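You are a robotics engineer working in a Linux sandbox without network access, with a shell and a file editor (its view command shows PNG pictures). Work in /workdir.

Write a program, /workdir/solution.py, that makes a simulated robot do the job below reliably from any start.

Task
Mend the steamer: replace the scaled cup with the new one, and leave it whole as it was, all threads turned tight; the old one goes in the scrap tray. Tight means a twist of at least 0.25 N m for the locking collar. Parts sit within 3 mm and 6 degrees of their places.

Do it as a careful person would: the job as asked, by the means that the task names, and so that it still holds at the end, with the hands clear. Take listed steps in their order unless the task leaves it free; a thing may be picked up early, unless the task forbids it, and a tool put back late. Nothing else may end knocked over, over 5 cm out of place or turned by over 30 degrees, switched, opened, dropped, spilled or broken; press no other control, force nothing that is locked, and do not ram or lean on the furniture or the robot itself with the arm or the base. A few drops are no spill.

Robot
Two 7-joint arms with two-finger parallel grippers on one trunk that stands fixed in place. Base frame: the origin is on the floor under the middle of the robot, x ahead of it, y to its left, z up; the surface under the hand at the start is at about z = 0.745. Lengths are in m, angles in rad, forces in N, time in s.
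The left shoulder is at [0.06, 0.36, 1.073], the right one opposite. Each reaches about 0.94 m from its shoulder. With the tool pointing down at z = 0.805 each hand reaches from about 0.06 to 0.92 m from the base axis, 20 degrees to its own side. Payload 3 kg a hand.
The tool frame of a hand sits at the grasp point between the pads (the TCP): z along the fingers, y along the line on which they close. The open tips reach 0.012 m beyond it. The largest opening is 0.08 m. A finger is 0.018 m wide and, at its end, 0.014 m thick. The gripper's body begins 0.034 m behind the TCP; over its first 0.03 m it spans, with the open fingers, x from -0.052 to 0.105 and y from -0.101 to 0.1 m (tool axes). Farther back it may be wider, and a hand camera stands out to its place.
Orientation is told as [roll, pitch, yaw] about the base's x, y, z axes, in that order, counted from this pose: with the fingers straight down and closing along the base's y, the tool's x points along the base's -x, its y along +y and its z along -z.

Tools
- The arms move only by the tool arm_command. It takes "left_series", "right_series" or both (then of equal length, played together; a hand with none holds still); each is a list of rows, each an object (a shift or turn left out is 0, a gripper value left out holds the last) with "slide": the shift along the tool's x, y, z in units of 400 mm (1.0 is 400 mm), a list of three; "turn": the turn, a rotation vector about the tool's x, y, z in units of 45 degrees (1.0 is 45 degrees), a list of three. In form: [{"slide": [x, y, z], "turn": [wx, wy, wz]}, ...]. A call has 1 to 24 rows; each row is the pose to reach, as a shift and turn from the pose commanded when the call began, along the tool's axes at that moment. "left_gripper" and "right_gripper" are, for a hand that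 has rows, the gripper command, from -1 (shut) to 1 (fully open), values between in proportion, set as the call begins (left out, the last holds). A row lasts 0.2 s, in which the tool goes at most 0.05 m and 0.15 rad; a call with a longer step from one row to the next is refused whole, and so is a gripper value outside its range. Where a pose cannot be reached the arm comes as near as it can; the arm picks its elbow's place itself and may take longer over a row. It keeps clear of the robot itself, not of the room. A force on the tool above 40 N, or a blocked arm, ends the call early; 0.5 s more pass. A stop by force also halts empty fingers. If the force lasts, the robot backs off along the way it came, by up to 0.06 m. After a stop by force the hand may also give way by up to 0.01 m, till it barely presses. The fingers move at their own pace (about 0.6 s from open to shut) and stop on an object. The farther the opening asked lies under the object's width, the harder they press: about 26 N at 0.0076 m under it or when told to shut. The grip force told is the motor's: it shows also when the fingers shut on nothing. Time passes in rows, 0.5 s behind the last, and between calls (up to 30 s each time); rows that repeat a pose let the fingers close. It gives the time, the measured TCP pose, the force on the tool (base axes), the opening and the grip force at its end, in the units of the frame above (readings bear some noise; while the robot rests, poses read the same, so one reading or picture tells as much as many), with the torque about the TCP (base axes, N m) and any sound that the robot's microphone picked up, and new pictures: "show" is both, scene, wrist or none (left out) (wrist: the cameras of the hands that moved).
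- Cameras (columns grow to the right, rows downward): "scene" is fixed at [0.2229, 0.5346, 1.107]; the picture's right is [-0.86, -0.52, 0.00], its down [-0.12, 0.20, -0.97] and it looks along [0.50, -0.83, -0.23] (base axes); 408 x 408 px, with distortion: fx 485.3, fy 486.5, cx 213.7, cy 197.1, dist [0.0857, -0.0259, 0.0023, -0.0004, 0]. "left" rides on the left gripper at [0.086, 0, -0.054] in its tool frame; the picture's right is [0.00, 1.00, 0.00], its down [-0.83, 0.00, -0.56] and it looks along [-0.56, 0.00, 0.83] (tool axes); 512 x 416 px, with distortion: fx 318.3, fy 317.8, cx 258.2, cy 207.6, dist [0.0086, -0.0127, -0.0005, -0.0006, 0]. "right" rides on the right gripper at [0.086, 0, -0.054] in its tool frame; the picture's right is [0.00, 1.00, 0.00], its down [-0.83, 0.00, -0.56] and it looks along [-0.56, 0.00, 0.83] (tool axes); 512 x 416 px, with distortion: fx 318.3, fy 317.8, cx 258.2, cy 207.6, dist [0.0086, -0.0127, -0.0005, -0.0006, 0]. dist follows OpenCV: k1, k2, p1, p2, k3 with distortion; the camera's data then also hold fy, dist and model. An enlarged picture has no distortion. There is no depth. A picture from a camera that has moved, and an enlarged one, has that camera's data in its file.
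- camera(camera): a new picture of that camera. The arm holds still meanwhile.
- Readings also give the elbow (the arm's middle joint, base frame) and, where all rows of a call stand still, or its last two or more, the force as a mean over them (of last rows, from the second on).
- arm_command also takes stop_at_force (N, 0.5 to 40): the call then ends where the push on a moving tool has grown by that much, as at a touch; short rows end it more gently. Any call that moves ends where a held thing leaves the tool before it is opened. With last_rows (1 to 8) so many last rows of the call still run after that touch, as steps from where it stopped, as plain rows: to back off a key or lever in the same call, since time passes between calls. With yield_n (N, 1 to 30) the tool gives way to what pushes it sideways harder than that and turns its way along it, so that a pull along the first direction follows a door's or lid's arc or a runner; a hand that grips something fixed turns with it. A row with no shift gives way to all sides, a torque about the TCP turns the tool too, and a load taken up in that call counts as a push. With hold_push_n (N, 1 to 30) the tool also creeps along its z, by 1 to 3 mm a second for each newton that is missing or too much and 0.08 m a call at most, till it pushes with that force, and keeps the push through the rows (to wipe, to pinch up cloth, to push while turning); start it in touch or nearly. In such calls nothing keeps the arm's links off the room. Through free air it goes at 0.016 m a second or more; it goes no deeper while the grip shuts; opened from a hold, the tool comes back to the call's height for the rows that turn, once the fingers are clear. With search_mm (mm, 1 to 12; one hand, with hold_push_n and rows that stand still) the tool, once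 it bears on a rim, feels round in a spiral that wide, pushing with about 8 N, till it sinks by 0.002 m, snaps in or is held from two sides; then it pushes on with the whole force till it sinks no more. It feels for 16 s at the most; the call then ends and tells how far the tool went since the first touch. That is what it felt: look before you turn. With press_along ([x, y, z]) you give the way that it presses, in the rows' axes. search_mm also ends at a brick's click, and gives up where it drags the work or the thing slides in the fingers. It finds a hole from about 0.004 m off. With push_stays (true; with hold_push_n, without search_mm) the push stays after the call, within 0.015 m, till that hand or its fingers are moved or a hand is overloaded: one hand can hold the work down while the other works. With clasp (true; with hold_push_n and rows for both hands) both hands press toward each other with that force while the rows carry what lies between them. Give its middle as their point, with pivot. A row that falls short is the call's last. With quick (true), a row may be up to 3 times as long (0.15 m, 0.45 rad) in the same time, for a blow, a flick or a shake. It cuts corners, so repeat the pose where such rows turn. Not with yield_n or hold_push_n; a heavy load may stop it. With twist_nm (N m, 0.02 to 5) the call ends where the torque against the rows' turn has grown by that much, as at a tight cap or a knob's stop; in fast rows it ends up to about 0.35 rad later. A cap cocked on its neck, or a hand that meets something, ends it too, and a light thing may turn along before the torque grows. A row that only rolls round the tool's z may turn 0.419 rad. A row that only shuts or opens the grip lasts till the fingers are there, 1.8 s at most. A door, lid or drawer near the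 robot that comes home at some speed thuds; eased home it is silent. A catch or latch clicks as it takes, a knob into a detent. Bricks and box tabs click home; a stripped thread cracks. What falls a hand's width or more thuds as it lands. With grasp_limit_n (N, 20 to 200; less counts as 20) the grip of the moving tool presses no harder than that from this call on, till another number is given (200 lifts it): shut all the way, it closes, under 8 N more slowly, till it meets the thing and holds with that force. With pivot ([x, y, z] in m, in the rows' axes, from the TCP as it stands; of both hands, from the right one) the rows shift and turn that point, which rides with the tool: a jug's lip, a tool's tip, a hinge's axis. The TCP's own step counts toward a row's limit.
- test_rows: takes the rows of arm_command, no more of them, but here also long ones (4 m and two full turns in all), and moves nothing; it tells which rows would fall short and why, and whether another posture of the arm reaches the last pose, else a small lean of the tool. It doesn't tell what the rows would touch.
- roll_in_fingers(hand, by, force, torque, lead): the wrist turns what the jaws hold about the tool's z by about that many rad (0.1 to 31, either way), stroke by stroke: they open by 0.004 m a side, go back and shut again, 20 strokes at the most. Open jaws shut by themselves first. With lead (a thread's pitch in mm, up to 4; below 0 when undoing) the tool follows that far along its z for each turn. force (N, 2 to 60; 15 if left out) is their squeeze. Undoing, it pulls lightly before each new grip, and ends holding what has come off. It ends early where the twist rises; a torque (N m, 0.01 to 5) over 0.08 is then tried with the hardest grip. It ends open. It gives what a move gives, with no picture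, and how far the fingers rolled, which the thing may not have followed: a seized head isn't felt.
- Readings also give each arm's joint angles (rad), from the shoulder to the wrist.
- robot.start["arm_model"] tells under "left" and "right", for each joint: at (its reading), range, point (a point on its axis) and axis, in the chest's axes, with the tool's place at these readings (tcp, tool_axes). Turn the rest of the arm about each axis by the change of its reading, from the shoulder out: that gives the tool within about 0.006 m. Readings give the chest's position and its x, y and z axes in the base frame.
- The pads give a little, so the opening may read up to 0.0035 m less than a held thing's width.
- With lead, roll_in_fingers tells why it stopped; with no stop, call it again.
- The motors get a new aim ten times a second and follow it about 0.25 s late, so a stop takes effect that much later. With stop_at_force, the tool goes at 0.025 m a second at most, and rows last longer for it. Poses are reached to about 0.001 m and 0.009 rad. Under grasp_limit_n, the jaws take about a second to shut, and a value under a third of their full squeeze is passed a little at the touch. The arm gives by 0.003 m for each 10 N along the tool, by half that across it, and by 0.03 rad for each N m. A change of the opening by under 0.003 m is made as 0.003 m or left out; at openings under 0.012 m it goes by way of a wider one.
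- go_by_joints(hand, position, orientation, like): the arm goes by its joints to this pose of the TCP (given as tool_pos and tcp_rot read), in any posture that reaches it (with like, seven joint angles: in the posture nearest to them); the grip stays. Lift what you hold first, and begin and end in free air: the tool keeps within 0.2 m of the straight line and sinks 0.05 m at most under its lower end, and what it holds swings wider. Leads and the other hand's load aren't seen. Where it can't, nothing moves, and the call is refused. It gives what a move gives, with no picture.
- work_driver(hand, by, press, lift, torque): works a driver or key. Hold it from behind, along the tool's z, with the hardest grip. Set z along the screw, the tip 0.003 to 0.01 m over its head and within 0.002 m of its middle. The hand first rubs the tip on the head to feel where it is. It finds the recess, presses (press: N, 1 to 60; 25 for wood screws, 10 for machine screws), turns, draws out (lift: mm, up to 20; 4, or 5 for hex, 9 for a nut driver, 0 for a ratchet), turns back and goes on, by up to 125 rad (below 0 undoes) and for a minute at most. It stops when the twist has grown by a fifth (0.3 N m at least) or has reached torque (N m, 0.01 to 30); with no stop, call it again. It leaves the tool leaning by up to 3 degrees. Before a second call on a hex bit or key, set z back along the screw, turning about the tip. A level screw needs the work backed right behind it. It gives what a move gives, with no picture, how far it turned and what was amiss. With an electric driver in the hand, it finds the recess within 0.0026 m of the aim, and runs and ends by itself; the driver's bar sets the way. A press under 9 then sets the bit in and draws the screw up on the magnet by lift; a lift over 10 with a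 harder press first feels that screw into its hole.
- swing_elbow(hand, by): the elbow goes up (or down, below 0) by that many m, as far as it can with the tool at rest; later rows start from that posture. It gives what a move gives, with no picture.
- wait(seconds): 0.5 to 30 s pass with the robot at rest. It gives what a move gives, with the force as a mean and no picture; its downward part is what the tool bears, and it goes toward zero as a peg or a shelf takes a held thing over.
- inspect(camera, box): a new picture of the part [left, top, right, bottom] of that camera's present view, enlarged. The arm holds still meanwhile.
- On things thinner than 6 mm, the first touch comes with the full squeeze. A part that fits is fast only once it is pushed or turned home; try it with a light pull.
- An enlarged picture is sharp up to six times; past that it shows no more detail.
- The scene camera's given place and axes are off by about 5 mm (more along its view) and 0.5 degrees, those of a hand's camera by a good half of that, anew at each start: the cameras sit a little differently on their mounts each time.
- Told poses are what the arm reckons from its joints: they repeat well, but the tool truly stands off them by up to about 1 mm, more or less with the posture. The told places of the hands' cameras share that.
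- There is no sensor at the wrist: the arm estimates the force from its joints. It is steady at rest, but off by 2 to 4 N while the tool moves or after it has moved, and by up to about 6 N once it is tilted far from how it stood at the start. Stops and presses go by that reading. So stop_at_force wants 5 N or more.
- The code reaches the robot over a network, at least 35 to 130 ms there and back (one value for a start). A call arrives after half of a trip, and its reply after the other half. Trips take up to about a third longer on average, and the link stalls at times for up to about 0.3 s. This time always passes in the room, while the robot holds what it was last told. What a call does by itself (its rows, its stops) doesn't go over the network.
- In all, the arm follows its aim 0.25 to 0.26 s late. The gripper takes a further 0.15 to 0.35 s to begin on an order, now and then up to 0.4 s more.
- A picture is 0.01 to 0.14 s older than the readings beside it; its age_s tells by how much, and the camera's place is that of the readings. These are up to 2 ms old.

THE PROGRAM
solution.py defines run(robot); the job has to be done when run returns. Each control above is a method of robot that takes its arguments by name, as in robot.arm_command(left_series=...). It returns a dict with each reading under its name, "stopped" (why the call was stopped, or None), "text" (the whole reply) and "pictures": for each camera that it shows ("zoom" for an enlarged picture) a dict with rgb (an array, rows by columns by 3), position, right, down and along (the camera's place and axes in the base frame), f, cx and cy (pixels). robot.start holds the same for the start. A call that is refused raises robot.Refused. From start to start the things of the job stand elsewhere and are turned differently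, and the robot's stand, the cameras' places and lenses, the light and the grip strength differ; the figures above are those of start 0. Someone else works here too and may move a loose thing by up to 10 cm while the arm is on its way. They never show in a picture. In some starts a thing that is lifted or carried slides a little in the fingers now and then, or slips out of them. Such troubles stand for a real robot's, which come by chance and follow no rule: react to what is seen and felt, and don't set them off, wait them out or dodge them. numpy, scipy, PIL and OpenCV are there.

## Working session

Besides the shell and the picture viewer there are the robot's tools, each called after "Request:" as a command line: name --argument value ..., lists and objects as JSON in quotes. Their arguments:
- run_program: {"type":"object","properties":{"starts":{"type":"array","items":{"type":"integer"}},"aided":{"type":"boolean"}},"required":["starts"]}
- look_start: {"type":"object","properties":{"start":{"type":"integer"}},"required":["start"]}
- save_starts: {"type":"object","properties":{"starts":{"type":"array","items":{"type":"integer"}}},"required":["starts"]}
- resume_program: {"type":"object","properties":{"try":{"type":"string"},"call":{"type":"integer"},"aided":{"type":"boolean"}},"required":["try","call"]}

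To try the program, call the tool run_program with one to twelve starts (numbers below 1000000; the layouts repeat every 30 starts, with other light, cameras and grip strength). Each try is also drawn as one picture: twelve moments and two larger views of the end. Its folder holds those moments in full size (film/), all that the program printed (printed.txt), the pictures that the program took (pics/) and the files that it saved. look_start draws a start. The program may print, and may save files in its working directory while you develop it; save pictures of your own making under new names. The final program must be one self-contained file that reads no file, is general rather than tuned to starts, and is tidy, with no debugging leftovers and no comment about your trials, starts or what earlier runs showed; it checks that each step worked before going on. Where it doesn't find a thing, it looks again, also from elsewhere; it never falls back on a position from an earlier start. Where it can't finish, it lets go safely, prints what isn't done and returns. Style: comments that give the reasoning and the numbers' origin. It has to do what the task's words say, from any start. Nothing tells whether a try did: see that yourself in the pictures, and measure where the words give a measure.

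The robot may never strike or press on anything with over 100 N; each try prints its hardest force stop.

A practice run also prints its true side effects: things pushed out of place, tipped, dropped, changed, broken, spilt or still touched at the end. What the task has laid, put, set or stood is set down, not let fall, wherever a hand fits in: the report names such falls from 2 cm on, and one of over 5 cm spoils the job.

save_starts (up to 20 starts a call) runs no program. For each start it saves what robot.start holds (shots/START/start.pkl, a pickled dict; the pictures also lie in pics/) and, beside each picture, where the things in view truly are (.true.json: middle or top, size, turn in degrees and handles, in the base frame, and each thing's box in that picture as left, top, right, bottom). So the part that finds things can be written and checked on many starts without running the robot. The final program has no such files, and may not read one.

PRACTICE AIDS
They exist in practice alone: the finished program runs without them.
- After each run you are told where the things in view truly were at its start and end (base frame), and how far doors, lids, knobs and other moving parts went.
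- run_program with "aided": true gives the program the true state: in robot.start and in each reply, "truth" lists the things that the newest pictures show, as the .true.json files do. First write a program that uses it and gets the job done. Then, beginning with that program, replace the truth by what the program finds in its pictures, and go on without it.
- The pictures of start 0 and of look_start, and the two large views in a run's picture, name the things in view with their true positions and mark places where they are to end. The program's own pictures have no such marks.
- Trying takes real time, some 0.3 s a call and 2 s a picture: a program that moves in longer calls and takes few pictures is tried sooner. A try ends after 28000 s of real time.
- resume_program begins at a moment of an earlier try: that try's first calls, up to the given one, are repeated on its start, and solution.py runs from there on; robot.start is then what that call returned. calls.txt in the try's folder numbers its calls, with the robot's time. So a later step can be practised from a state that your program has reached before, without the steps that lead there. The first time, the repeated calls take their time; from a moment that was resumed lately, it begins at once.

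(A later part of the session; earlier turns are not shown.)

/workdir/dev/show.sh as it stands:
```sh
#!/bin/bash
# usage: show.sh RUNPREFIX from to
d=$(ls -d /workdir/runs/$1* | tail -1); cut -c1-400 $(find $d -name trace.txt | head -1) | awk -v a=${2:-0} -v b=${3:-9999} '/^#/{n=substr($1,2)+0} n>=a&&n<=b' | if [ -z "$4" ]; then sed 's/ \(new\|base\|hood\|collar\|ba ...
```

```bash
cd /workdir && W=400 dev/show.sh 061_start189 191 314 t | grep -v "^ *fit\|find_tray\| pic " | sed 's/ F \[[^]]*\] Tz [^ ]*//; s/<attempt.*run//' | cut -c1-210 | awk 'NR<24 || /set_down|approach|rest|!|lower|short/' | head -90
```

```text
! second scaled cup 0.87 3.14 0.87 3.13
! fallen scaled cup [ 0.665 -0.147  0.78 ] [180.  -1.]
#193 360.9 r _move2<go<travel [0.6647 -0.1461 0.8334] [0.00 -0.00 0.60] w 0.0718 el -0.30 q[0.2 0.6 0.1 1.9 -0.1 0.7 -0.2] 
#194 361.7 r set_fingers<approach<stand_up [0.6647 -0.1463 0.8335] [0.00 -0.00 0.60] w 0.0718 el -0.30 q[0.2 0.6 0.1 1.9 -0.1 0.7 -0.2] 
#196 363.9 r _move2<approach<stand_up [0.6646 -0.1475 0.8074] [-0.01 -0.00 0.60] w 0.0718 el -0.30 q[0.2 0.7 0.1 1.8 -0.1 0.6 -0.2] 
#197 365.8 r set_fingers<shut_on<stand_up [0.6643 -0.1472 0.8075] [-0.01 -0.00 0.60] w 0.0511 el -0.30 q[0.2 0.7 0.1 1.9 -0.1 0.6 -0.2] 
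#198 367.4 r _move2<go<stand_up [0.6642 -0.1473 0.8322] [-0.01 -0.00 0.60] w 0.0511 el -0.30 q[0.2 0.6 0.1 1.9 -0.1 0.7 -0.2] 
#200 368.9 r _move2<go<travel [0.6643 -0.1477 0.8751] [-0.01 -0.00 0.60] w 0.0511 el -0.30 q[0.2 0.5 0.2 1.9 -0.1 0.8 -0.2] 
#201 372.9 r _move2<go<travel [0.3592 0.0996 0.8747] [-0.01 0.00 -0.26] w 0.0511 el -0.22 q[0.8 0.3 0.2 2.2 -0.1 0.6 1.3] 
#202 374.3 r _move2<go<travel [0.3598 0.1003 0.8248] [-0.01 -0.01 -0.26] w 0.0511 el -0.20 q[0.8 0.4 0.2 2.2 -0.2 0.5 1.4] 
       find_held 0.61 [0.3595 0.1016 0.8242] tilt 178.2  shift [1.2 0.9 0.0]
#204 376.0 r _move2<go<set_down [0.3603 0.0988 0.8118] [0.00 0.03 -0.27] w 0.0511 el -0.20 q[0.8 0.5 0.2 2.2 -0.1 0.5 1.3] 
#205 377.8 r _move2<lower<set_down [0.3604 0.0995 0.7989] [0.00 0.03 -0.27] w 0.0511 el -0.19 q[0.8 0.5 0.2 2.2 -0.1 0.5 1.3] stopped in row 6 (right hand): force
#206 379.0 r set_fingers<let_go<set_down [0.3605 0.0995 0.7989] [0.00 0.03 -0.27] w 0.0722 el -0.19 q[0.8 0.5 0.2 2.2 -0.1 0.5 1.3] 
#207 380.2 r _move2<go<let_go [0.3607 0.0989 0.8265] [0.00 0.03 -0.27] w 0.0722 el -0.21 q[0.8 0.4 0.2 2.2 -0.1 0.5 1.3] 
#208 383.3 r _move2<go<travel [0.3587 0.0980 0.8840] [-0.00 -0.00 0.99] w 0.0722 el -0.24 q[0.6 0.3 0.4 2.2 -0.2 0.6 0.2] 
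#210 387.7 r _move2<go<travel [0.3502 0.1035 0.8884] [-0.00 0.01 -0.31] w 0.0722 el -0.23 q[0.8 0.3 0.2 2.2 -0.1 0.6 1.4] 
#212 392.8 r _move2<go<travel [0.3669 0.0936 0.8886] [-0.00 0.01 2.30] w 0.0722 el -0.26 q[0.3 0.3 0.6 2.2 -0.3 0.7 -1.1] 
! second scaled cup 0.61 3.14 0.61 3.14
! fallen scaled cup [0.359 0.1   0.77 ] [180.   4.]
#215 401.8 r _move2<go<travel [0.3295 0.1101 0.8281] [-0.01 -0.64 -0.32] w 0.0722 el -0.13 q[1.9 0.6 -0.7 2.2 -0.6 0.5 2.1] 
#216 402.6 r set_fingers<approach<stand_up [0.3304 0.1098 0.8280] [-0.01 -0.65 -0.31] w 0.0722 el -0.13 q[1.9 0.6 -0.7 2.2 -0.6 0.5 2.1] 
#218 405.9 r _move2<approach<stand_up [0.3589 0.1000 0.7873] [0.00 -0.65 -0.32] w 0.0722 el -0.09 q[2.0 0.8 -0.9 2.2 -0.2 0.4 1.8] 
#221 test right hand would fall short: row 2, 3 (row 2: the arm would meet the robot's body; short by 0.005 m and 2.304 rad; another posture of the arm reaches 
#228 420.0 r _move2<go<set_down [0.3486 0.1075 0.7843] [0.00 0.93 2.57] w 0.0514 el -0.09 q[1.7 0.8 -0.5 2.0 -0.7 0.9 -0.7] 
#229 421.7 r _move2<lower<set_down [0.3492 0.1065 0.7722] [0.00 0.93 2.57] w 0.0514 el -0.08 q[1.7 0.8 -0.5 2.0 -0.7 0.9 -0.7] stopped in row 5 (right hand): force
#230 422.9 r set_fingers<let_go<set_down [0.3488 0.1074 0.7725] [0.00 0.93 2.57] w 0.0714 el -0.08 q[1.7 0.8 -0.5 2.0 -0.7 0.9 -0.7] 
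! second scaled cup 0.52 1.57 0.27 1.99
! fallen scaled cup [0.36  0.097 0.771] [ 90. -33.]
#245 462.3 r set_fingers<approach<stand_up [0.3550 0.0904 0.8222] [0.15 0.00 -0.58] w 0.0714 el -0.15 q[1.6 0.5 -0.6 2.3 0.7 0.3 1.1] 
#247 465.4 r _move2<approach<stand_up [0.3610 0.0972 0.7711] [0.15 0.00 -0.58] w 0.0714 el -0.12 q[1.5 0.6 -0.4 2.2 0.8 0.3 1.0] 
#253 472.5 r _move2<go<set_down [0.3583 0.1001 0.7825] [0.15 -0.02 -0.27] w 0.0511 el -0.13 q[1.5 0.6 -0.4 2.2 0.8 0.3 0.7] 
#254 474.0 r _move2<lower<set_down [0.3596 0.0996 0.7711] [0.15 -0.02 -0.27] w 0.0511 el -0.13 q[1.4 0.6 -0.4 2.2 0.8 0.3 0.7] stopped in row 5 (right hand): force
#255 475.3 r set_fingers<let_go<set_down [0.3596 0.0996 0.7710] [0.15 -0.02 -0.27] w 0.0722 el -0.13 q[1.4 0.6 -0.4 2.2 0.8 0.3 0.7] 
! second scaled cup 0.54 1.57 0.35 1.9
! fallen scaled cup [0.361 0.103 0.771] [ 90. -15.]
#267 496.7 r set_fingers<approach<stand_up [0.3573 0.0964 0.8241] [0.14 -0.04 -0.27] w 0.0722 el -0.15 q[1.7 0.5 -0.6 2.3 0.7 0.4 0.7] 
#269 499.9 r _move2<approach<stand_up [0.3605 0.1034 0.7710] [0.15 -0.05 -0.27] w 0.0722 el -0.12 q[1.5 0.6 -0.4 2.2 0.8 0.3 0.7] 
#275 506.0 r _move2<go<set_down [0.3583 0.0997 0.7821] [0.14 -0.07 -0.27] w 0.0514 el -0.12 q[1.6 0.6 -0.5 2.2 0.8 0.3 0.7] 
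#276 507.6 r _move2<lower<set_down [0.3586 0.0999 0.7706] [0.14 -0.07 -0.27] w 0.0514 el -0.12 q[1.6 0.6 -0.4 2.2 0.8 0.3 0.6] stopped in row 5 (right hand): force
#277 508.8 r set_fingers<let_go<set_down [0.3586 0.0999 0.7706] [0.14 -0.07 -0.27] w 0.0714 el -0.12 q[1.6 0.6 -0.4 2.2 0.8 0.3 0.6] 
! second scaled cup 0.55 1.57 0.3 2.78
! fallen scaled cup [0.359 0.097 0.771] [ 90. -14.]
#289 533.1 r set_fingers<approach<stand_up [0.3544 0.0918 0.8244] [0.15 -0.05 -0.26] w 0.0714 el -0.15 q[1.7 0.5 -0.6 2.3 0.8 0.4 0.7] 
#291 536.3 r _move2<approach<stand_up [0.3588 0.0973 0.7708] [0.14 -0.04 -0.25] w 0.0714 el -0.11 q[1.6 0.6 -0.5 2.2 0.9 0.3 0.6] 
#297 542.6 r _move2<go<set_down [0.3587 0.0995 0.7821] [0.14 -0.07 -0.27] w 0.0511 el -0.12 q[1.6 0.6 -0.5 2.2 0.9 0.3 0.6] 
#298 544.2 r _move2<lower<set_down [0.3587 0.0996 0.7708] [0.14 -0.06 -0.27] w 0.0511 el -0.11 q[1.6 0.6 -0.5 2.2 0.9 0.3 0.6] stopped in row 5 (right hand): force
#299 545.4 r set_fingers<let_go<set_down [0.3588 0.0996 0.7708] [0.14 -0.06 -0.27] w 0.0722 el -0.11 q[1.6 0.6 -0.5 2.2 0.9 0.3 0.6] 
```

View /workdir/runs/061_start189/film.png

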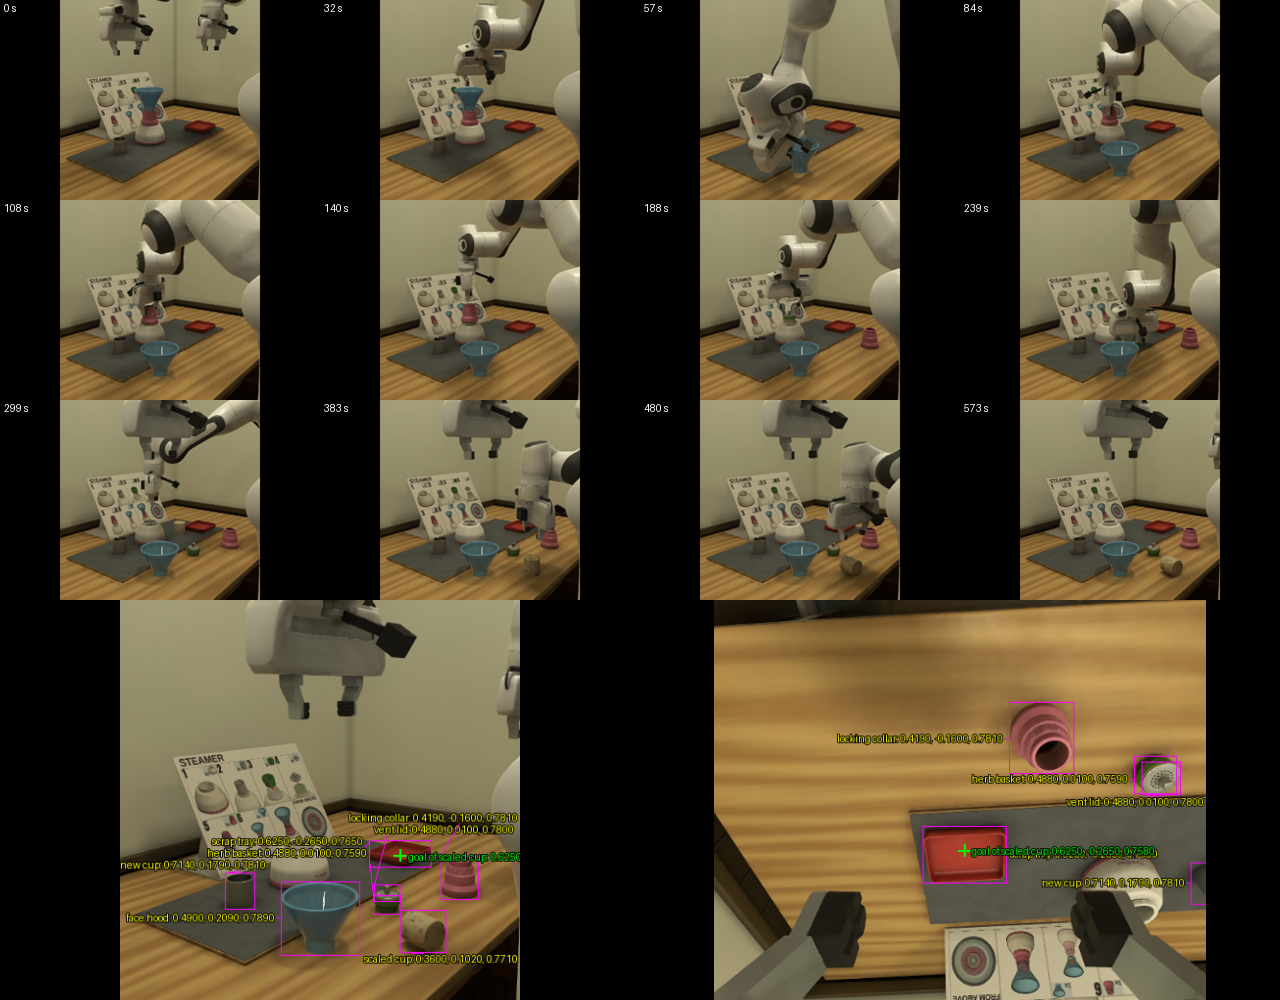

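```bash
cd /workdir && wc -l src/*.py && ls runs | tail -5 && cat dev/build.sh && cat src/a_head.py
```

```text
   69 src/a_head.py
  168 src/b_shapes.py
  295 src/c_vision.py
  181 src/d_arm.py
  813 src/e_job.py
 1526 total
061_start191
061_start193
061_start194
061_start197
061_start198
#!/bin/bash
cd /workdir; cat src/[a-e]_*.py "$@" > solution.py; python3 -m pyflakes solution.py 2>/dev/null; python3 -c "import ast;ast.parse(open('solution.py').read())"
"""Mend the steamer: take off hood, collar and basket, swap the cup, and build it up again.

Every part is round, so each is described by its section. The hand cameras match the outline
of that section to the edges in a picture, which gives a part's place to a few tenths of a
millimetre once a camera's error on its mount has been measured. The fits need that: the cup
has only 0.5 mm of play in the base.
"""
import cv2
import numpy as np
from scipy.spatial.transform import Rotation

UP = np.array([0.0, 0.0, 1.0])
TABLE = 0.745           # given with the task
BOARD = TABLE + 0.0085  # the work board is a plate of that thickness
TRAY_FLOOR = BOARD + 0.004
TRAY_RIM = BOARD + 0.022


class Stuck(Exception):
    """A step cannot be finished."""


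class Mishap(Exception):
    """A step went wrong in a way that a fresh look and a new try may put right."""


def turn(vector):
    """Rotation matrix (or a stack of them) of a rotation vector."""
    return Rotation.from_rotvec(vector).as_matrix()


def tipped(heading, tilt):
    """Axes whose z is tipped from the vertical by `tilt`, toward `heading`."""
    return turn(heading * UP) @ turn([0, tilt, 0])


def tip_between(a, b):
    """The smallest rotation vector that takes one direction to another."""
    return np.cross(a, b) / np.sinc(np.arccos(np.clip(a @ b, -1, 1)) / np.pi)


def turn_of(matrix):
    return Rotation.from_matrix(matrix).as_rotvec()


def unit(vector):
    return vector / np.linalg.norm(vector, axis=-1, keepdims=True)


def wrap(angle):
    return (angle + np.pi) % (2 * np.pi) - np.pi


def apart(a, b):
    """Distance as seen from above."""
    return np.linalg.norm((np.asarray(a)[..., :2] - np.asarray(b)[..., :2]), axis=-1)


def beside(point, start, end):
    """Distance from the straight way between two places, as seen from above."""
    way = (end - start) * [1, 1, 0]
    share = ((point - start) * way).sum(axis=-1) / ((way * way).sum(axis=-1) + 1e-9)
    return apart(point, start + np.clip(share, 0, 1)[..., None] * way)


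def lattice(*axes):
    return np.stack(np.meshgrid(*axes, indexing='ij'), axis=-1).reshape(-1, len(axes))
```

```bash
cd /workdir && cat src/e_job.py
```

```text
# ------------------------------------------------------------------------------------ the job

TRAY = Shape(*[(r, z, NONE) for r, z in ((52, 0), (82, 0), (82, 18), (52, 18), (52, 0))])  # a ring that holds its walls
TOUCH = 6         # N: the force reading wanders by up to 4 N while the tool moves
PITCH = 0.003     # of the collar's thread
THREAD = 4 * np.pi
STROKE = 3.8      # rad: well inside the 5.7 that the last joint has
HOLD_DOWN = 24    # N: the base is loose and turns at 0.2 N m; pressed so, it stands 1 N m
STEADY = 10       # N: enough to keep the base from being dragged while the collar runs free
SNUG = 0.25       # N m: the most that the reading shows while the thread runs free
TIGHT = 0.72      # N m: leaves the 0.25 asked for well covered, whatever the reading's error
ATTEMPTS = 6      # at each step
ASKEW = 0.2, 0.45, 1.2, 1.95, 2.8  # tilts from which to seek a part that leans on an edge
LOW = BOARD + 0.015  # parts are carried so low that one which slips stays upright
PINCH_RADIUS = 0.0535  # where the hood's wall is, 18 mm under its rim
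PINCH_SIDE = 1.2  # rad round from the near side, where the leaning hand would line up with the forearm


class Job:
    """Knows where everything is, and does the steps."""

    def __init__(self, robot):
        self.robot = robot
        self.left, self.right = self.arms = Arm(robot, 'left'), Arm(robot, 'right')
        self.old_cup, self.new_cup = (
            Part(name, CUP, entry=0.085, rest=0.045, seat=0.045, grip_height=0.054, width=0.052,
                 tilts=(0, np.pi / 2, np.pi), waists=(0.01, 0.027, 0.044)) for name in ('scaled cup', 'new cup'))
        self.basket = Part('herb basket', BASKET, entry=0.099, rest=0.083, seat=0.083, grip_height=0.03,
                           width=0.051, tilts=(0, 1.1, 1.29, np.pi), waists=(0.009, 0.022))
        # The lid rides on the basket, and is a part of its own only if a fall has parted them.
        self.lid = Part('vent lid', LID, entry=0.111, rest=0.106, seat=0.106, grip_height=0.023,
                        width=0.013, tilts=(0, 2.37), waists=(0.007,))
        self.collar = Part('locking collar', COLLAR, entry=0.087, rest=0.081, seat=0.075, grip_height=0.059,
                           width=0.055, tilts=(0, 1.78, np.pi), waists=(0.007, 0.033, 0.053))
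        # The hood is wider than the hand opens, so it is pinched by its wall, under the rim.
        self.hood = Part('face hood', HOOD, entry=0.148, rest=0.138, seat=0.136, grip_height=0.071,
                         width=0.003, tilts=(0, 1.17, np.pi), waists=(0.009,))
        self.parts = self.old_cup, self.new_cup, self.basket, self.collar, self.hood, self.lid
        self.stack = {part: part.seat for part in (self.old_cup, self.basket, self.collar, self.hood)}  # on the base
        self.threaded, self.wound = True, THREAD  # whether the collar is in its thread, and how far
        self.parted = False  # the lid from the basket
        self.base = self.tray = self.spots = self.leaflet = None
        self.bumps = []  # grips on the way to which the hand has met something

    # What is where

    def steamer(self):
        return [(BASE, 0.0)] + [(part.shape, height) for part, height in self.stack.items()]

    def top(self):
        return height_of(self.steamer())

    def above_base(self, pose):
        return apart(pose.foot, self.base.foot) < 0.09

    def things(self, but=None):
        """Everything on the table, as (shape, pose). A part that got away over the steamer may be on it."""
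        things = [(part.shape, self.base.raised(part.rest + 0.005) if part.lost else part.pose) for part in self.parts
                  if part.pose and part is not but and (not part.lost or self.above_base(part.pose))]
        if self.base and but is not self.base:
            things += [(shape, self.base.raised(height)) for shape, height in self.steamer()]
        if self.tray is not None:
            things.append((TRAY, Pose(self.tray)))
        return things

    def gaps(self, points, place, frame, but=None):
        """The room between the hand at that pose and each thing."""
        points = Pose(place, frame).to_world(points)
        return np.array([shape.distance(pose.to_local(points)).min() if apart(place, pose.foot) < 0.38 else 1.0
                         for shape, pose in self.things(but)] + [self.before_leaflet(points).min()])

    def before_leaflet(self, points):
        """How far points are from where the leaflet stands: 0.27 m high, and leaning back."""
        if self.leaflet is None:
            return np.ones(1)
        x, y, z = (points - self.leaflet).T
        return np.max([0.3 * z - x, y, z - 0.27], axis=0)

    # Getting about

    def travel(self, arm, place, frame):
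        """Up, across and down, no higher than it takes to pass everything by 25 mm."""
        points, start, first = arm.points(), arm.place, arm.frame
        angle, axes = arm.swing(place, frame)

        def clearances(place, frame):
            return np.r_[self.gaps(points, place, frame), place[2] + (points @ frame[2]).min() - BOARD]

        room = np.minimum(0.028, np.minimum(clearances(start, first), clearances(place, frame))) - 0.003
        shares = np.linspace(0, 1, int(np.linalg.norm(place - start) / 0.02 + angle / 0.15) + 2)
        for height in np.arange(min(start[2], place[2]), 1.2, 0.005):
            a, b = np.r_[start[:2], max(start[2], height)], np.r_[place[:2], max(place[2], height)]
            if all((clearances(a + share * (b - a), axes(share)) > room).all() for share in shares):
                break
        pace = 0.025 if arm.load else 0.045
        if a[2] > start[2]:
            arm.go(a, first, pace)
        if b[2] > place[2]:
            arm.go(b, frame, pace)
            arm.tuck_elbow()
        arm.go(place, frame, pace)
        arm.tuck_elbow()

    def pass_low(self, arm, far):
        """Take the load low beside the steamer on the way to or from a place, so it is high for least long."""
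        way = (far - self.base.foot) * [1, 1, 0]
        points = arm.points()
        for distance in np.arange(0.11, np.linalg.norm(way) - 0.04, 0.01):
            spot = np.r_[(self.base.foot + distance * unit(way))[:2], LOW]
            pose = arm.carrying(arm.load.shape.resting(spot, arm.heading(spot)))
            if self.gaps(points, *pose).min() > 0.018 and arm.stretch(*pose) < EASY_REACH:
                return self.travel(arm, *pose)

    def rest(self, arm):
        """High on its own side, out of the other arm's way."""
        place = arm.shoulder + [0.28, 0.02 * arm.outward, 0.07]
        if np.linalg.norm(arm.place - place) > 0.02:
            self.travel(arm, place, facing(0.0))

    def arm_for(self, *points):
        """The arm that holds a part, else the one with least to stretch for these places, made ready."""
        arm = min(self.arms, key=lambda arm: 0 if arm.load else max(apart(arm.shoulder, point) for point in points))
        self.rest(self.right if arm is self.left else self.left)
        if not arm.calibrated:
            self.calibrate(arm)
        return arm

    def choose(self, arm, options, but=None):
        """Of (cost, poses, ...) the one that is in easy reach, leaves the hand room, and costs least."""
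        points = arm.points()

        def price(option):
            cost, poses = option[:2]
            cost += 200 * max(0, max(arm.stretch(*pose) for pose in poses) - EASY_REACH)
            cost += 10 * max(0, abs(arm.twist(*poses[0])) - 2.4)
            cost += 10 * sum(apart(place, poses[0][0]) < 0.015 and np.linalg.norm(turn_of(frame.T @ poses[0][1])) < 0.3
                             for place, frame in self.bumps)
            return cost + 150 * max(0, 0.02 - self.gaps(points, *poses[0], but).min())

        def room(option):
            pose = option[1][0]
            return min(self.gaps(points, *pose, but).min(), Pose(*pose).to_world(points)[:, 2].min() - TABLE)

        for option in sorted((option for option in options if room(option) > 0.003), key=price)[:20]:
            if arm.reaches(*option[1][0]):
                return option
        raise Mishap(f'there is no room for the {arm.side} hand')

    def turns(self, part):
        """How far the hand may be turned from its arm's heading for that part."""
        most = 0.4 if part is self.hood else 3.0 if part.fallen else 1.6  # a fall may end beside anything
        return np.arange(-most, most + 0.1, 0.2)

    # Looking

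    def look_at(self, arm, body, pose, distance, lean=0.0, spin=0.0):
        """A picture of a body from above its top. To reach, the hand leans more and then spins less."""
        top, points = height_of(body), arm.points()
        aim = pose.to_world(0.45 * top * UP)
        for spin, lean, rise in lattice([spin, spin / 2, 0], np.arange(lean, 0.8, 0.05), [0, 0.04, 0.1]):
            frame = facing(arm.heading(aim), lean, spin)
            sight = frame @ [-np.sin(0.5), 0, np.cos(0.5)]  # a little above the picture's middle, clear of the fingers
            lowest = ((points - CAMERA) @ frame[2]).min()
            away = max(distance, (0.55 * top + 0.015 - lowest) / -sight[2]) + rise
            place = aim - away * sight - frame @ CAMERA
            if arm.stretch(place, frame) < EASY_REACH and self.gaps(points, place, frame).min() > 0.01:
                self.travel(arm, place, frame)
                return arm.look()
        raise Mishap(f'the {arm.side} hand cannot look at {aim.round(2)}')

    def overviews(self, arm, around):
        """Wide pictures of the table round a place, each from somewhere else."""
        for shift in ((-0.12, 0.0), (-0.15, -0.15), (-0.3, 0.15), (-0.4, -0.05)):
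            place = np.array([np.clip(around[0] + shift[0], 0.3, 0.62), around[1] + shift[1] * arm.outward, 1.12])
            place[1] = arm.outward * np.clip(place[1] * arm.outward, -0.1, 0.4)
            self.travel(arm, place, facing(np.arctan2(around[1] - place[1], 0.5)))
            yield arm.look()

    def blockers(self, arm, but):
        """What may hide a thing from that hand's camera."""
        held = [(arm.load.shape, arm.load_pose())] if arm.load else []
        return held + [(shape, pose) for shape, pose in self.things(but) if shape is not TRAY]

    def guesses(self, arm, body, tilts, last, but):
        """Where a body was last, and then its likeliest poses in wide pictures, farther and farther round."""
        yield last
        shape, blockers = body[0][0], self.blockers(arm, but)
        for span, view in zip((0.28, 0.28, 0.4, 0.4), self.overviews(arm, last.foot)):
            hits = [hit for start in attitudes(shape, np.r_[last.foot[:2], BOARD], tilts)
                    for hit in scan(view, body, start, span, blockers)[:6]]
            tried = []
            for score, pose in sorted(hits, key=lambda hit: -hit[0]):
                middle = shape.middle(pose)
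                reachable = apart(middle, arm.shoulder) < 0.92 and self.before_leaflet(middle) > shape.radius
                if score > CHANCE + 0.1 and len(tried) < 2 and reachable and vacant(shape, pose, blockers + tried):
                    tried.append((shape, pose))
                    yield pose

    def close_look(self, arm, body, tilts, guess, but):
        """The exact pose of a body if it rests within 20 mm of the guess, or None."""
        shape = body[0][0]
        middle = shape.middle(guess)
        # Only a look along a lying part tells its mouth from its foot.
        spin = wrap(2 * (guess.heading - arm.heading(middle))) / 2 if 1 < guess.tilt < 3 else 0.0
        view = self.look_at(arm, body, guess, 0.16 + shape.radius, spin=spin)
        levels = [TRAY_FLOOR] if apart(middle, self.tray) < 0.05 else [BOARD, TABLE]
        starts = [start for level in levels for start in attitudes(shape, np.r_[middle[:2], level], tilts)]
        return likeliest(view, body, starts, self.blockers(arm, but))

    def see_steamer(self, arm):
        for guess in self.guesses(arm, self.steamer(), (0.0,), self.base, self.base):
            pose = self.close_look(arm, self.steamer(), (0.0,), guess, self.base)
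            if pose:
                self.base = pose
                return
        raise Mishap('the steamer is not to be found as it should be')

    def steamer_in(self, arm, view):
        """Whether a picture shows the steamer standing where it was; notes its exact place."""
        body, blockers = self.steamer(), self.blockers(arm, self.base)
        score, pose = fit([view], body, slide(view, body, self.base, 0.012, blockers)[1], STANDING, blockers)
        if score > SURE:
            self.base = pose
        return score > SURE

    def both_sides(self, arm, part, point):
        """Two pictures of a part near that point, which together leave no doubt about its distance."""
        return [self.look_at(arm, part.body, Pose(point - part.shape.height / 2 * UP), 0.2, spin=spin)
                for spin in (-1.3, 1.3)]

    def second_look(self, arm, part, pose, guess):
        """The pose of a part that has fallen, from what a close look at the guess gave; or None.

        Among so many attitudes one may fit the tray's corner, or a part that leans on the board's
        edge, but not from two more sides as well.
        """
        blockers = self.blockers(arm, part)
        if pose and 1 < pose.tilt < 3:
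            pose = self.close_look(arm, part.body, part.tilts, pose, part) or pose
        if not vacant(part.shape, pose or guess, blockers):
            return None
        middle = part.shape.middle(pose or guess)
        views = self.both_sides(arm, part, middle)
        flat, pose = fit(views, part.body, pose, LYING, blockers) if pose else (0.0, None)
        askew, leaning = find_askew(views, part.shape, np.r_[middle[:2], BOARD - 0.004], ASKEW, blockers)
        print('! second', part.name, round(flat, 2), pose and round(pose.tilt, 2), round(askew, 2), round(leaning.tilt, 2))
        if askew > max(BEYOND_DOUBT, flat + 0.05):
            return leaning
        return pose if flat > 0.4 else None

    def see_on_steamer(self, arm, part):
        """The pose of a part that has fallen onto the steamer, or None."""
        self.see_steamer(arm)
        sunk = [self.base.raised(height) for height in np.arange(part.rest, part.entry + 0.003, 0.004)]
        spot = self.base.raised(part.entry - 0.008).foot
        views = self.both_sides(arm, part, spot + part.shape.height / 2 * UP)
        score, pose = find_askew(views, part.shape, spot, (0.15, 0.3, 0.5, 0.7), self.blockers(arm, part), sunk)
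        print('! perched', part.name, round(score, 2), part.shape.middle(pose).round(3), np.degrees(pose.tilt).round(1))
        return pose if score > BEYOND_DOUBT and pose.foot[2] > sunk[0].foot[2] - 0.003 else None

    def see_part(self, arm, part):
        """Find a part that is in no hand. One that got away over the steamer may be in its place again."""
        last = part.pose
        pose = self.see_on_steamer(arm, part) if self.above_base(last) else None
< truncated lines 265-486 >
....free_spot(arm, part)
        self.take_up(arm, part, held)
        try:
            arm.go(arm.place + 0.025 * UP, pace=0.008)
            self.set_down(arm, spot, goal, np.pi / 2 * np.array([0.8, 1, 1.2, -0.8, -1, -1.2]))
        finally:
            self.abandon(arm)  # no later step could use this grip
        part.lost = goal not in (*part.tilts, pose.tilt)

    def abandon(self, arm):
        """Lower a load where it is till it is borne, and let go."""
        if arm.load:
            part = arm.load
            self.lower(arm, TABLE)
            part.pose, part.fallen, part.lost = arm.load_pose(), True, True
            self.let_go(arm, part)

    def find_upright(self, arm, part):
        """Find a part, and stand it up if it has fallen over. A lying hood can be pinched as it is."""
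        for _ in range(5):
            if part is self.basket and part.fallen and (self.lid.lost or not self.parted):
                self.see_basket(arm)
            else:
                self.see_part(arm, part)
            if not part.pose or part.pose.tilt < (1.4 if part is self.hood else 0.9):
                return
            self.stand_up(arm, part)
        raise Stuck(f'the {part.name} cannot be stood up')

    def free_spot(self, arm, part):
        """Bare table near the steamer, with room for the hand (0.1 m to each side) there and on the way.

        Parts that come off later choose first. They go back first, so none has to be carried over another.
        """
        spots, hub = self.spots, self.base.foot
        # Nearer than 0.55 m the hand would line up with the forearm; beyond 0.75 m it has to lean.
        plain = apart(spots, hub) + 5 * np.maximum(0, abs(apart(spots, arm.shoulder) - 0.65) - 0.1)
        plain += 5 * np.maximum(0, -0.18 - spots[:, 1] * arm.outward)  # the other arm rests there
        plain += 20 * np.maximum(0, (spots - hub)[:, 1] * arm.outward - 0.36)  # the table ends at a wall
        plain += 4 * np.maximum(0, 0.13 - self.before_leaflet(spots))
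        taken = [(shape.radius, pose.foot) for shape, pose in self.things(part) if apart(pose.foot, hub) > 0.03]
        later = [other for other in (self.basket, self.collar) if other in self.stack and other is not part]
        for size in [each.shape.radius for each in later + [part]]:
            cost = plain + sum(4 * np.maximum(0, 0.11 + size + radius - apart(spots, foot))
                               + 2 * np.maximum(0, 0.05 + size + radius - beside(foot, hub, spots))
                               for radius, foot in taken)
            taken.append((size, spots[cost.argmin()]))
        return taken[-1][1]

    def lift_off(self, arm):
        """Draw the load straight up off the steamer, and see that it came alone."""
        part, place, height = arm.load, arm.place, arm.load_pose().foot[2] - self.base.foot[2]
        arm.go(place + (self.top() + 0.012 - height) * UP, pace=0.008)
        view = arm.look()
        self.see_load(arm, view)
        if not self.steamer_in(arm, view):
            arm.move(place, pace=0.004, stop_at_force=15)
            self.stack[part], self.threaded = height, part is self.collar
            self.let_go(arm, part)
            raise Mishap(f'the {part.name} has not come off alone')

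    def fetch(self, arm, part, goal):
        """Get a part into the hand, from wherever it was last seen."""
        if part in self.stack:
            self.see_steamer(arm)
        pose = part.pose or self.base.raised(self.stack[part])
        if part is self.collar and self.threaded:  # turning it once it lies loose would drag the base round
            self.unscrew(arm)
        else:
            self.grasp(arm, part, pose, goal)
        if apart(pose.foot, self.base.foot) < 0.05:
            self.lift_off(arm)
        else:
            arm.go(arm.place + max(LOW - pose.foot[2], 0.02) * UP, pace=0.005)

    def over_steamer(self, arm, height):
        """The tool's pose with the load upright on the steamer's axis."""
        return arm.carrying(arm.load.shape.resting(self.base.foot + height * UP, arm.heading(self.base.foot)))

    def line_up(self, arm):
        """Bring the load over the steamer, measuring both in one picture."""
        self.pass_low(arm, arm.load_pose().foot)
        place, frame = self.over_steamer(arm, self.top() + 0.016)
        if arm.load is not self.hood:
            place -= 0.1 * frame[:, 2] * [1, 1, 0]  # a leaning camera sees the base only from farther back
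        self.travel(arm, place, frame)
        for _ in range(2):
            view, assumed = arm.look(), arm.load_pose()
            self.see_load(arm, view)
            if not self.steamer_in(arm, view):
                self.see_steamer(arm)
                raise Mishap('the steamer was not seen past the load')
            slid = np.linalg.norm(arm.load_pose().foot - assumed.foot)
            self.travel(arm, *self.over_steamer(arm, self.top() + 0.01))
            if slid < 0.002:  # a fit from far off is less exact, so that one is repeated
                break

    def put_on(self, arm):
        """Lower the load onto the steamer till it rests, and let go."""
        part = arm.load
        self.line_up(arm)
        place, frame = self.over_steamer(arm, part.entry + 0.004)
        rest, allowed = self.base.foot[2] + part.rest, min(0.005, (part.entry - part.rest) / 2)
        # The push of a search would tip the hood in its pinch, so that is dabbed on round its aim instead.
        ring = [turn(angle * UP) @ [0.002, 0, 0] for angle in np.radians([0, 180, 60, 240, 120, 300])]
        for shift in [0.0] + (ring if part is self.hood else []):
            arm.move(place + shift, frame, 0.004, stop_at_force=TOUCH)
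            short = self.lower(arm, rest)
            if short < allowed:
                break
            print('! caught', part.name, short)
        if short > allowed and part is not self.hood:
            arm.press(8, rows=3, search_mm=3)
            arm.press(1)
            short = self.lower(arm, rest)
        if short > allowed:
            raise Mishap(f'the {part.name} has caught {short * 1000:.0f} mm short of its place')
        self.stack[part] = part.rest
        self.let_go(arm, part)

    # The collar's thread

    def wind(self, angle):
        """Keep count of how far the collar is screwed on, and so of its height."""
        self.wound += angle
        self.stack[self.collar] = self.collar.rest - np.clip(self.wound, 0, THREAD) * PITCH / (2 * np.pi)

    def grip_collar(self, arm, way, again):
        """Take hold of the collar at the beginning of a stroke that way (1 is anticlockwise)."""
        place = self.base.foot + (self.stack[self.collar] + self.collar.grip_height) * UP
        frame = facing(arm.heading(place), 0.0, arm.easy_spin - way * STROKE / 2)
        if again:
            # Turning has centred the hand on the thread better than any picture, so it stays there.
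            arm.press(1)
            place[:2] = arm.place[:2]
            arm.set_fingers(arm.opening)
            arm.roll(-way * STROKE * 0.45 - arm.twist(arm.place, arm.frame), 0.4)
            arm.go(place, frame)
        else:
            self.approach(arm, self.collar, place, frame)
        self.shut_on(arm, self.collar)

    def unscrew(self, arm):
        again = False
        while not again or self.wound > -2:  # a third of a turn to spare
            self.grip_collar(arm, 1, again)
            angle = STROKE
            if not again:
                arm.press(HOLD_DOWN)
                angle -= arm.roll(0.6, 0.05, hold_push_n=HOLD_DOWN)[1]
            arm.press(STEADY)
            if arm.roll(angle, 0.2, hold_push_n=STEADY)[0]:
                raise Mishap('the collar does not turn')
            self.wind(-STROKE)
            again = True
        arm.press(1)
        self.threaded, self.wound = False, 0.0
        heading = arm.heading(arm.place) + arm.easy_spin + STROKE / 2
        self.take_up(arm, self.collar, COLLAR.resting(self.base.raised(self.collar.rest).foot, heading))

    def tighten(self, arm):
        """One stroke of the last turn; tells whether it has made the collar tight.

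        The twist rises gently while the gasket is squeezed and then steeply, by 0.25 N m for each
        0.012 rad. So wherever the thread does not run free, it is turned in steps of that size.
        """
        free = 3  # steps in a row that have felt no resistance
        for _ in range(80):
            room = arm.twist(arm.place, arm.frame) + STROKE / 2
            if room < 0.05:
                break
            if free >= 3:
                stopped, angle = arm.roll(-min(room, 1.6), 0.07, hold_push_n=HOLD_DOWN, twist_nm=0.3)
                free = 0 if stopped else free
            else:
                angle = arm.roll(-0.012, 0.006, hold_push_n=HOLD_DOWN)[1]
                free = free + 1 if arm.read('torque')[2] < SNUG else 0
            self.wind(-angle)
            if free == 0 and arm.read('torque')[2] > TIGHT:
                return True
        return False

    # The steps. Each one begins from what is known, so it can be begun again after a mishap.

    def take_off(self, part):
        arm = self.arm_for(self.base.foot)
        if part.pose:
            self.find_upright(arm, part)
        spot = self.free_spot(arm, part)
        if not arm.load:
            self.fetch(arm, part, spot)
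        self.carry_away(arm, spot)

    def carry_away(self, arm, spot):
        if apart(arm.place, self.base.foot) < 0.08:
            self.pass_low(arm, spot)
        self.set_down(arm, spot)

    def scrap(self):
        arm = self.arm_for(self.base.foot, self.tray)
        self.see_tray(arm)
        if self.old_cup.pose:
            self.find_upright(arm, self.old_cup)
        if not arm.load:
            self.fetch(arm, self.old_cup, self.tray + 0.05 * UP)
        self.carry_away(arm, self.tray)
        if not self.scrapped(arm):
            raise Mishap('the scaled cup does not stand in the tray')

    def scrapped(self, arm):
        self.see_tray(arm)
        self.see_part(arm, self.old_cup)
        return apart(self.old_cup.pose.foot, self.tray) < 0.03 and self.old_cup.pose.tilt < 0.1

    def put_in(self, part):
        arm = self.arm_for(self.base.foot, (part.pose or self.base).foot)
        if part.pose:
            self.find_upright(arm, part)
        if part.pose:
            self.fetch(arm, part, self.base.foot + (self.top() + 0.018) * UP)
        if arm.load:
            self.put_on(arm)

    def screw_down(self):
        arm = self.arm_for(self.base.foot)
        self.see_steamer(arm)
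        for stroke in range(6):
            self.grip_collar(arm, -1, stroke > 0)
            if self.wound + STROKE < THREAD - 0.8:  # well short of the seat it can go quickly
                arm.press(STEADY)
                self.wind(-arm.roll(-STROKE, 0.2, hold_push_n=STEADY, twist_nm=0.5)[1])
                continue
            arm.press(HOLD_DOWN)
            if self.tighten(arm):
                arm.press(1)
                self.wind(THREAD - self.wound)
                self.let_go(arm, self.collar)
                return
        raise Stuck('the collar does not come tight')

    def press_hood(self):
        """Push the hood home with the open fingers in its funnel, which keeps the push in the middle."""
        arm = self.arm_for(self.base.foot)
        self.see_steamer(arm)
        inside = self.base.foot + (self.hood.seat + 0.079) * UP
        options = [(lean, [(inside + 0.035 * UP, facing(arm.heading(inside), lean))]) for lean in np.arange(0, 0.26, 0.05)]
        self.travel(arm, *self.choose(arm, options)[1][0])
        arm.set_fingers(0.07)
        arm.move(inside - 0.006 * UP, pace=0.005, stop_at_force=TOUCH)
        for force in (24, 32):
            arm.press(force, rows=10)
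            if arm.heard('snap'):
                break
        snapped = arm.heard('snap')
        arm.press(1)
        arm.go(inside + 0.035 * UP, pace=0.01)
        if not snapped:
            raise Mishap('the hood has not snapped on')
        self.stack[self.hood] = self.hood.seat

    def last_look(self):
        """The steamer has to show the outline of the whole, and the old cup to be still in the tray."""
        self.see_steamer(self.arm_for(self.base.foot))
        arm = self.arm_for(self.base.foot, self.tray)
        if arm.load or self.old_cup.lost or not self.scrapped(arm):
            self.scrap()

    def clear_hands(self):
        for arm in self.arms:
            if arm.load:
                self.carry_away(arm, self.free_spot(arm, arm.load))
            self.rest(arm)

    def steps(self):
        yield 'find the things', self.survey
        for part in self.hood, self.collar, self.basket, self.lid:
            if part is not self.lid or self.parted:
                yield f'take off the {part.name}', lambda: self.take_off(part)
        yield 'scrap the scaled cup', self.scrap
        for part in self.new_cup, self.basket, self.lid, self.collar:
            if part is not self.lid or self.parted:
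                yield f'put on the {part.name}', lambda: self.put_in(part)
        yield 'tighten the collar', self.screw_down
        yield 'put on the face hood', lambda: self.put_in(self.hood)
        yield 'press the hood home', self.press_hood
        yield 'check the work', self.last_look

    def back_off(self):
        """After a mishap: let things settle, open fingers that carry nothing, and rise clear of the work."""
        reply = self.robot.wait(seconds=1.0)
        for arm in self.arms:
            arm.reply = reply
            if arm.place[2] < 1.0:
                if arm.load:
                    arm.move(arm.place + 0.04 * UP, pace=0.008)
                else:
                    arm.set_fingers(arm.opening)
                    arm.move(arm.place - 0.04 * arm.frame[:, 2], pace=0.01)
            if arm.stretch(arm.place, arm.frame) > EASY_REACH:
                arm.move(arm.place + 0.06 * unit(unit(arm.shoulder - arm.place) + UP), pace=0.01)

    def attempt(self, name, step):
        """Do a step, beginning it again after each mishap; tells whether it is done."""
        for count in range(ATTEMPTS):
            try:
                if count:
                    self.back_off()
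                step()
                return True
            except (Mishap, self.robot.Refused) as trouble:
                print(f'{name}: {trouble}')
            except Stuck as trouble:
                print(f'{name}: {trouble}')
                break
        return False


def run(robot):
    job = Job(robot)
    left = []
    for name, step in job.steps():
        if left or not job.attempt(name, step):
            left.append(name)
    if left:
        job.attempt('back off', job.back_off)
    if not job.attempt('clear the hands', job.clear_hands):
        job.attempt('let go', lambda: [job.abandon(arm) for arm in job.arms])
    print('Not done: ' + '; '.join(left) if left else 'The steamer is mended, and the scaled cup is in the tray.')
```

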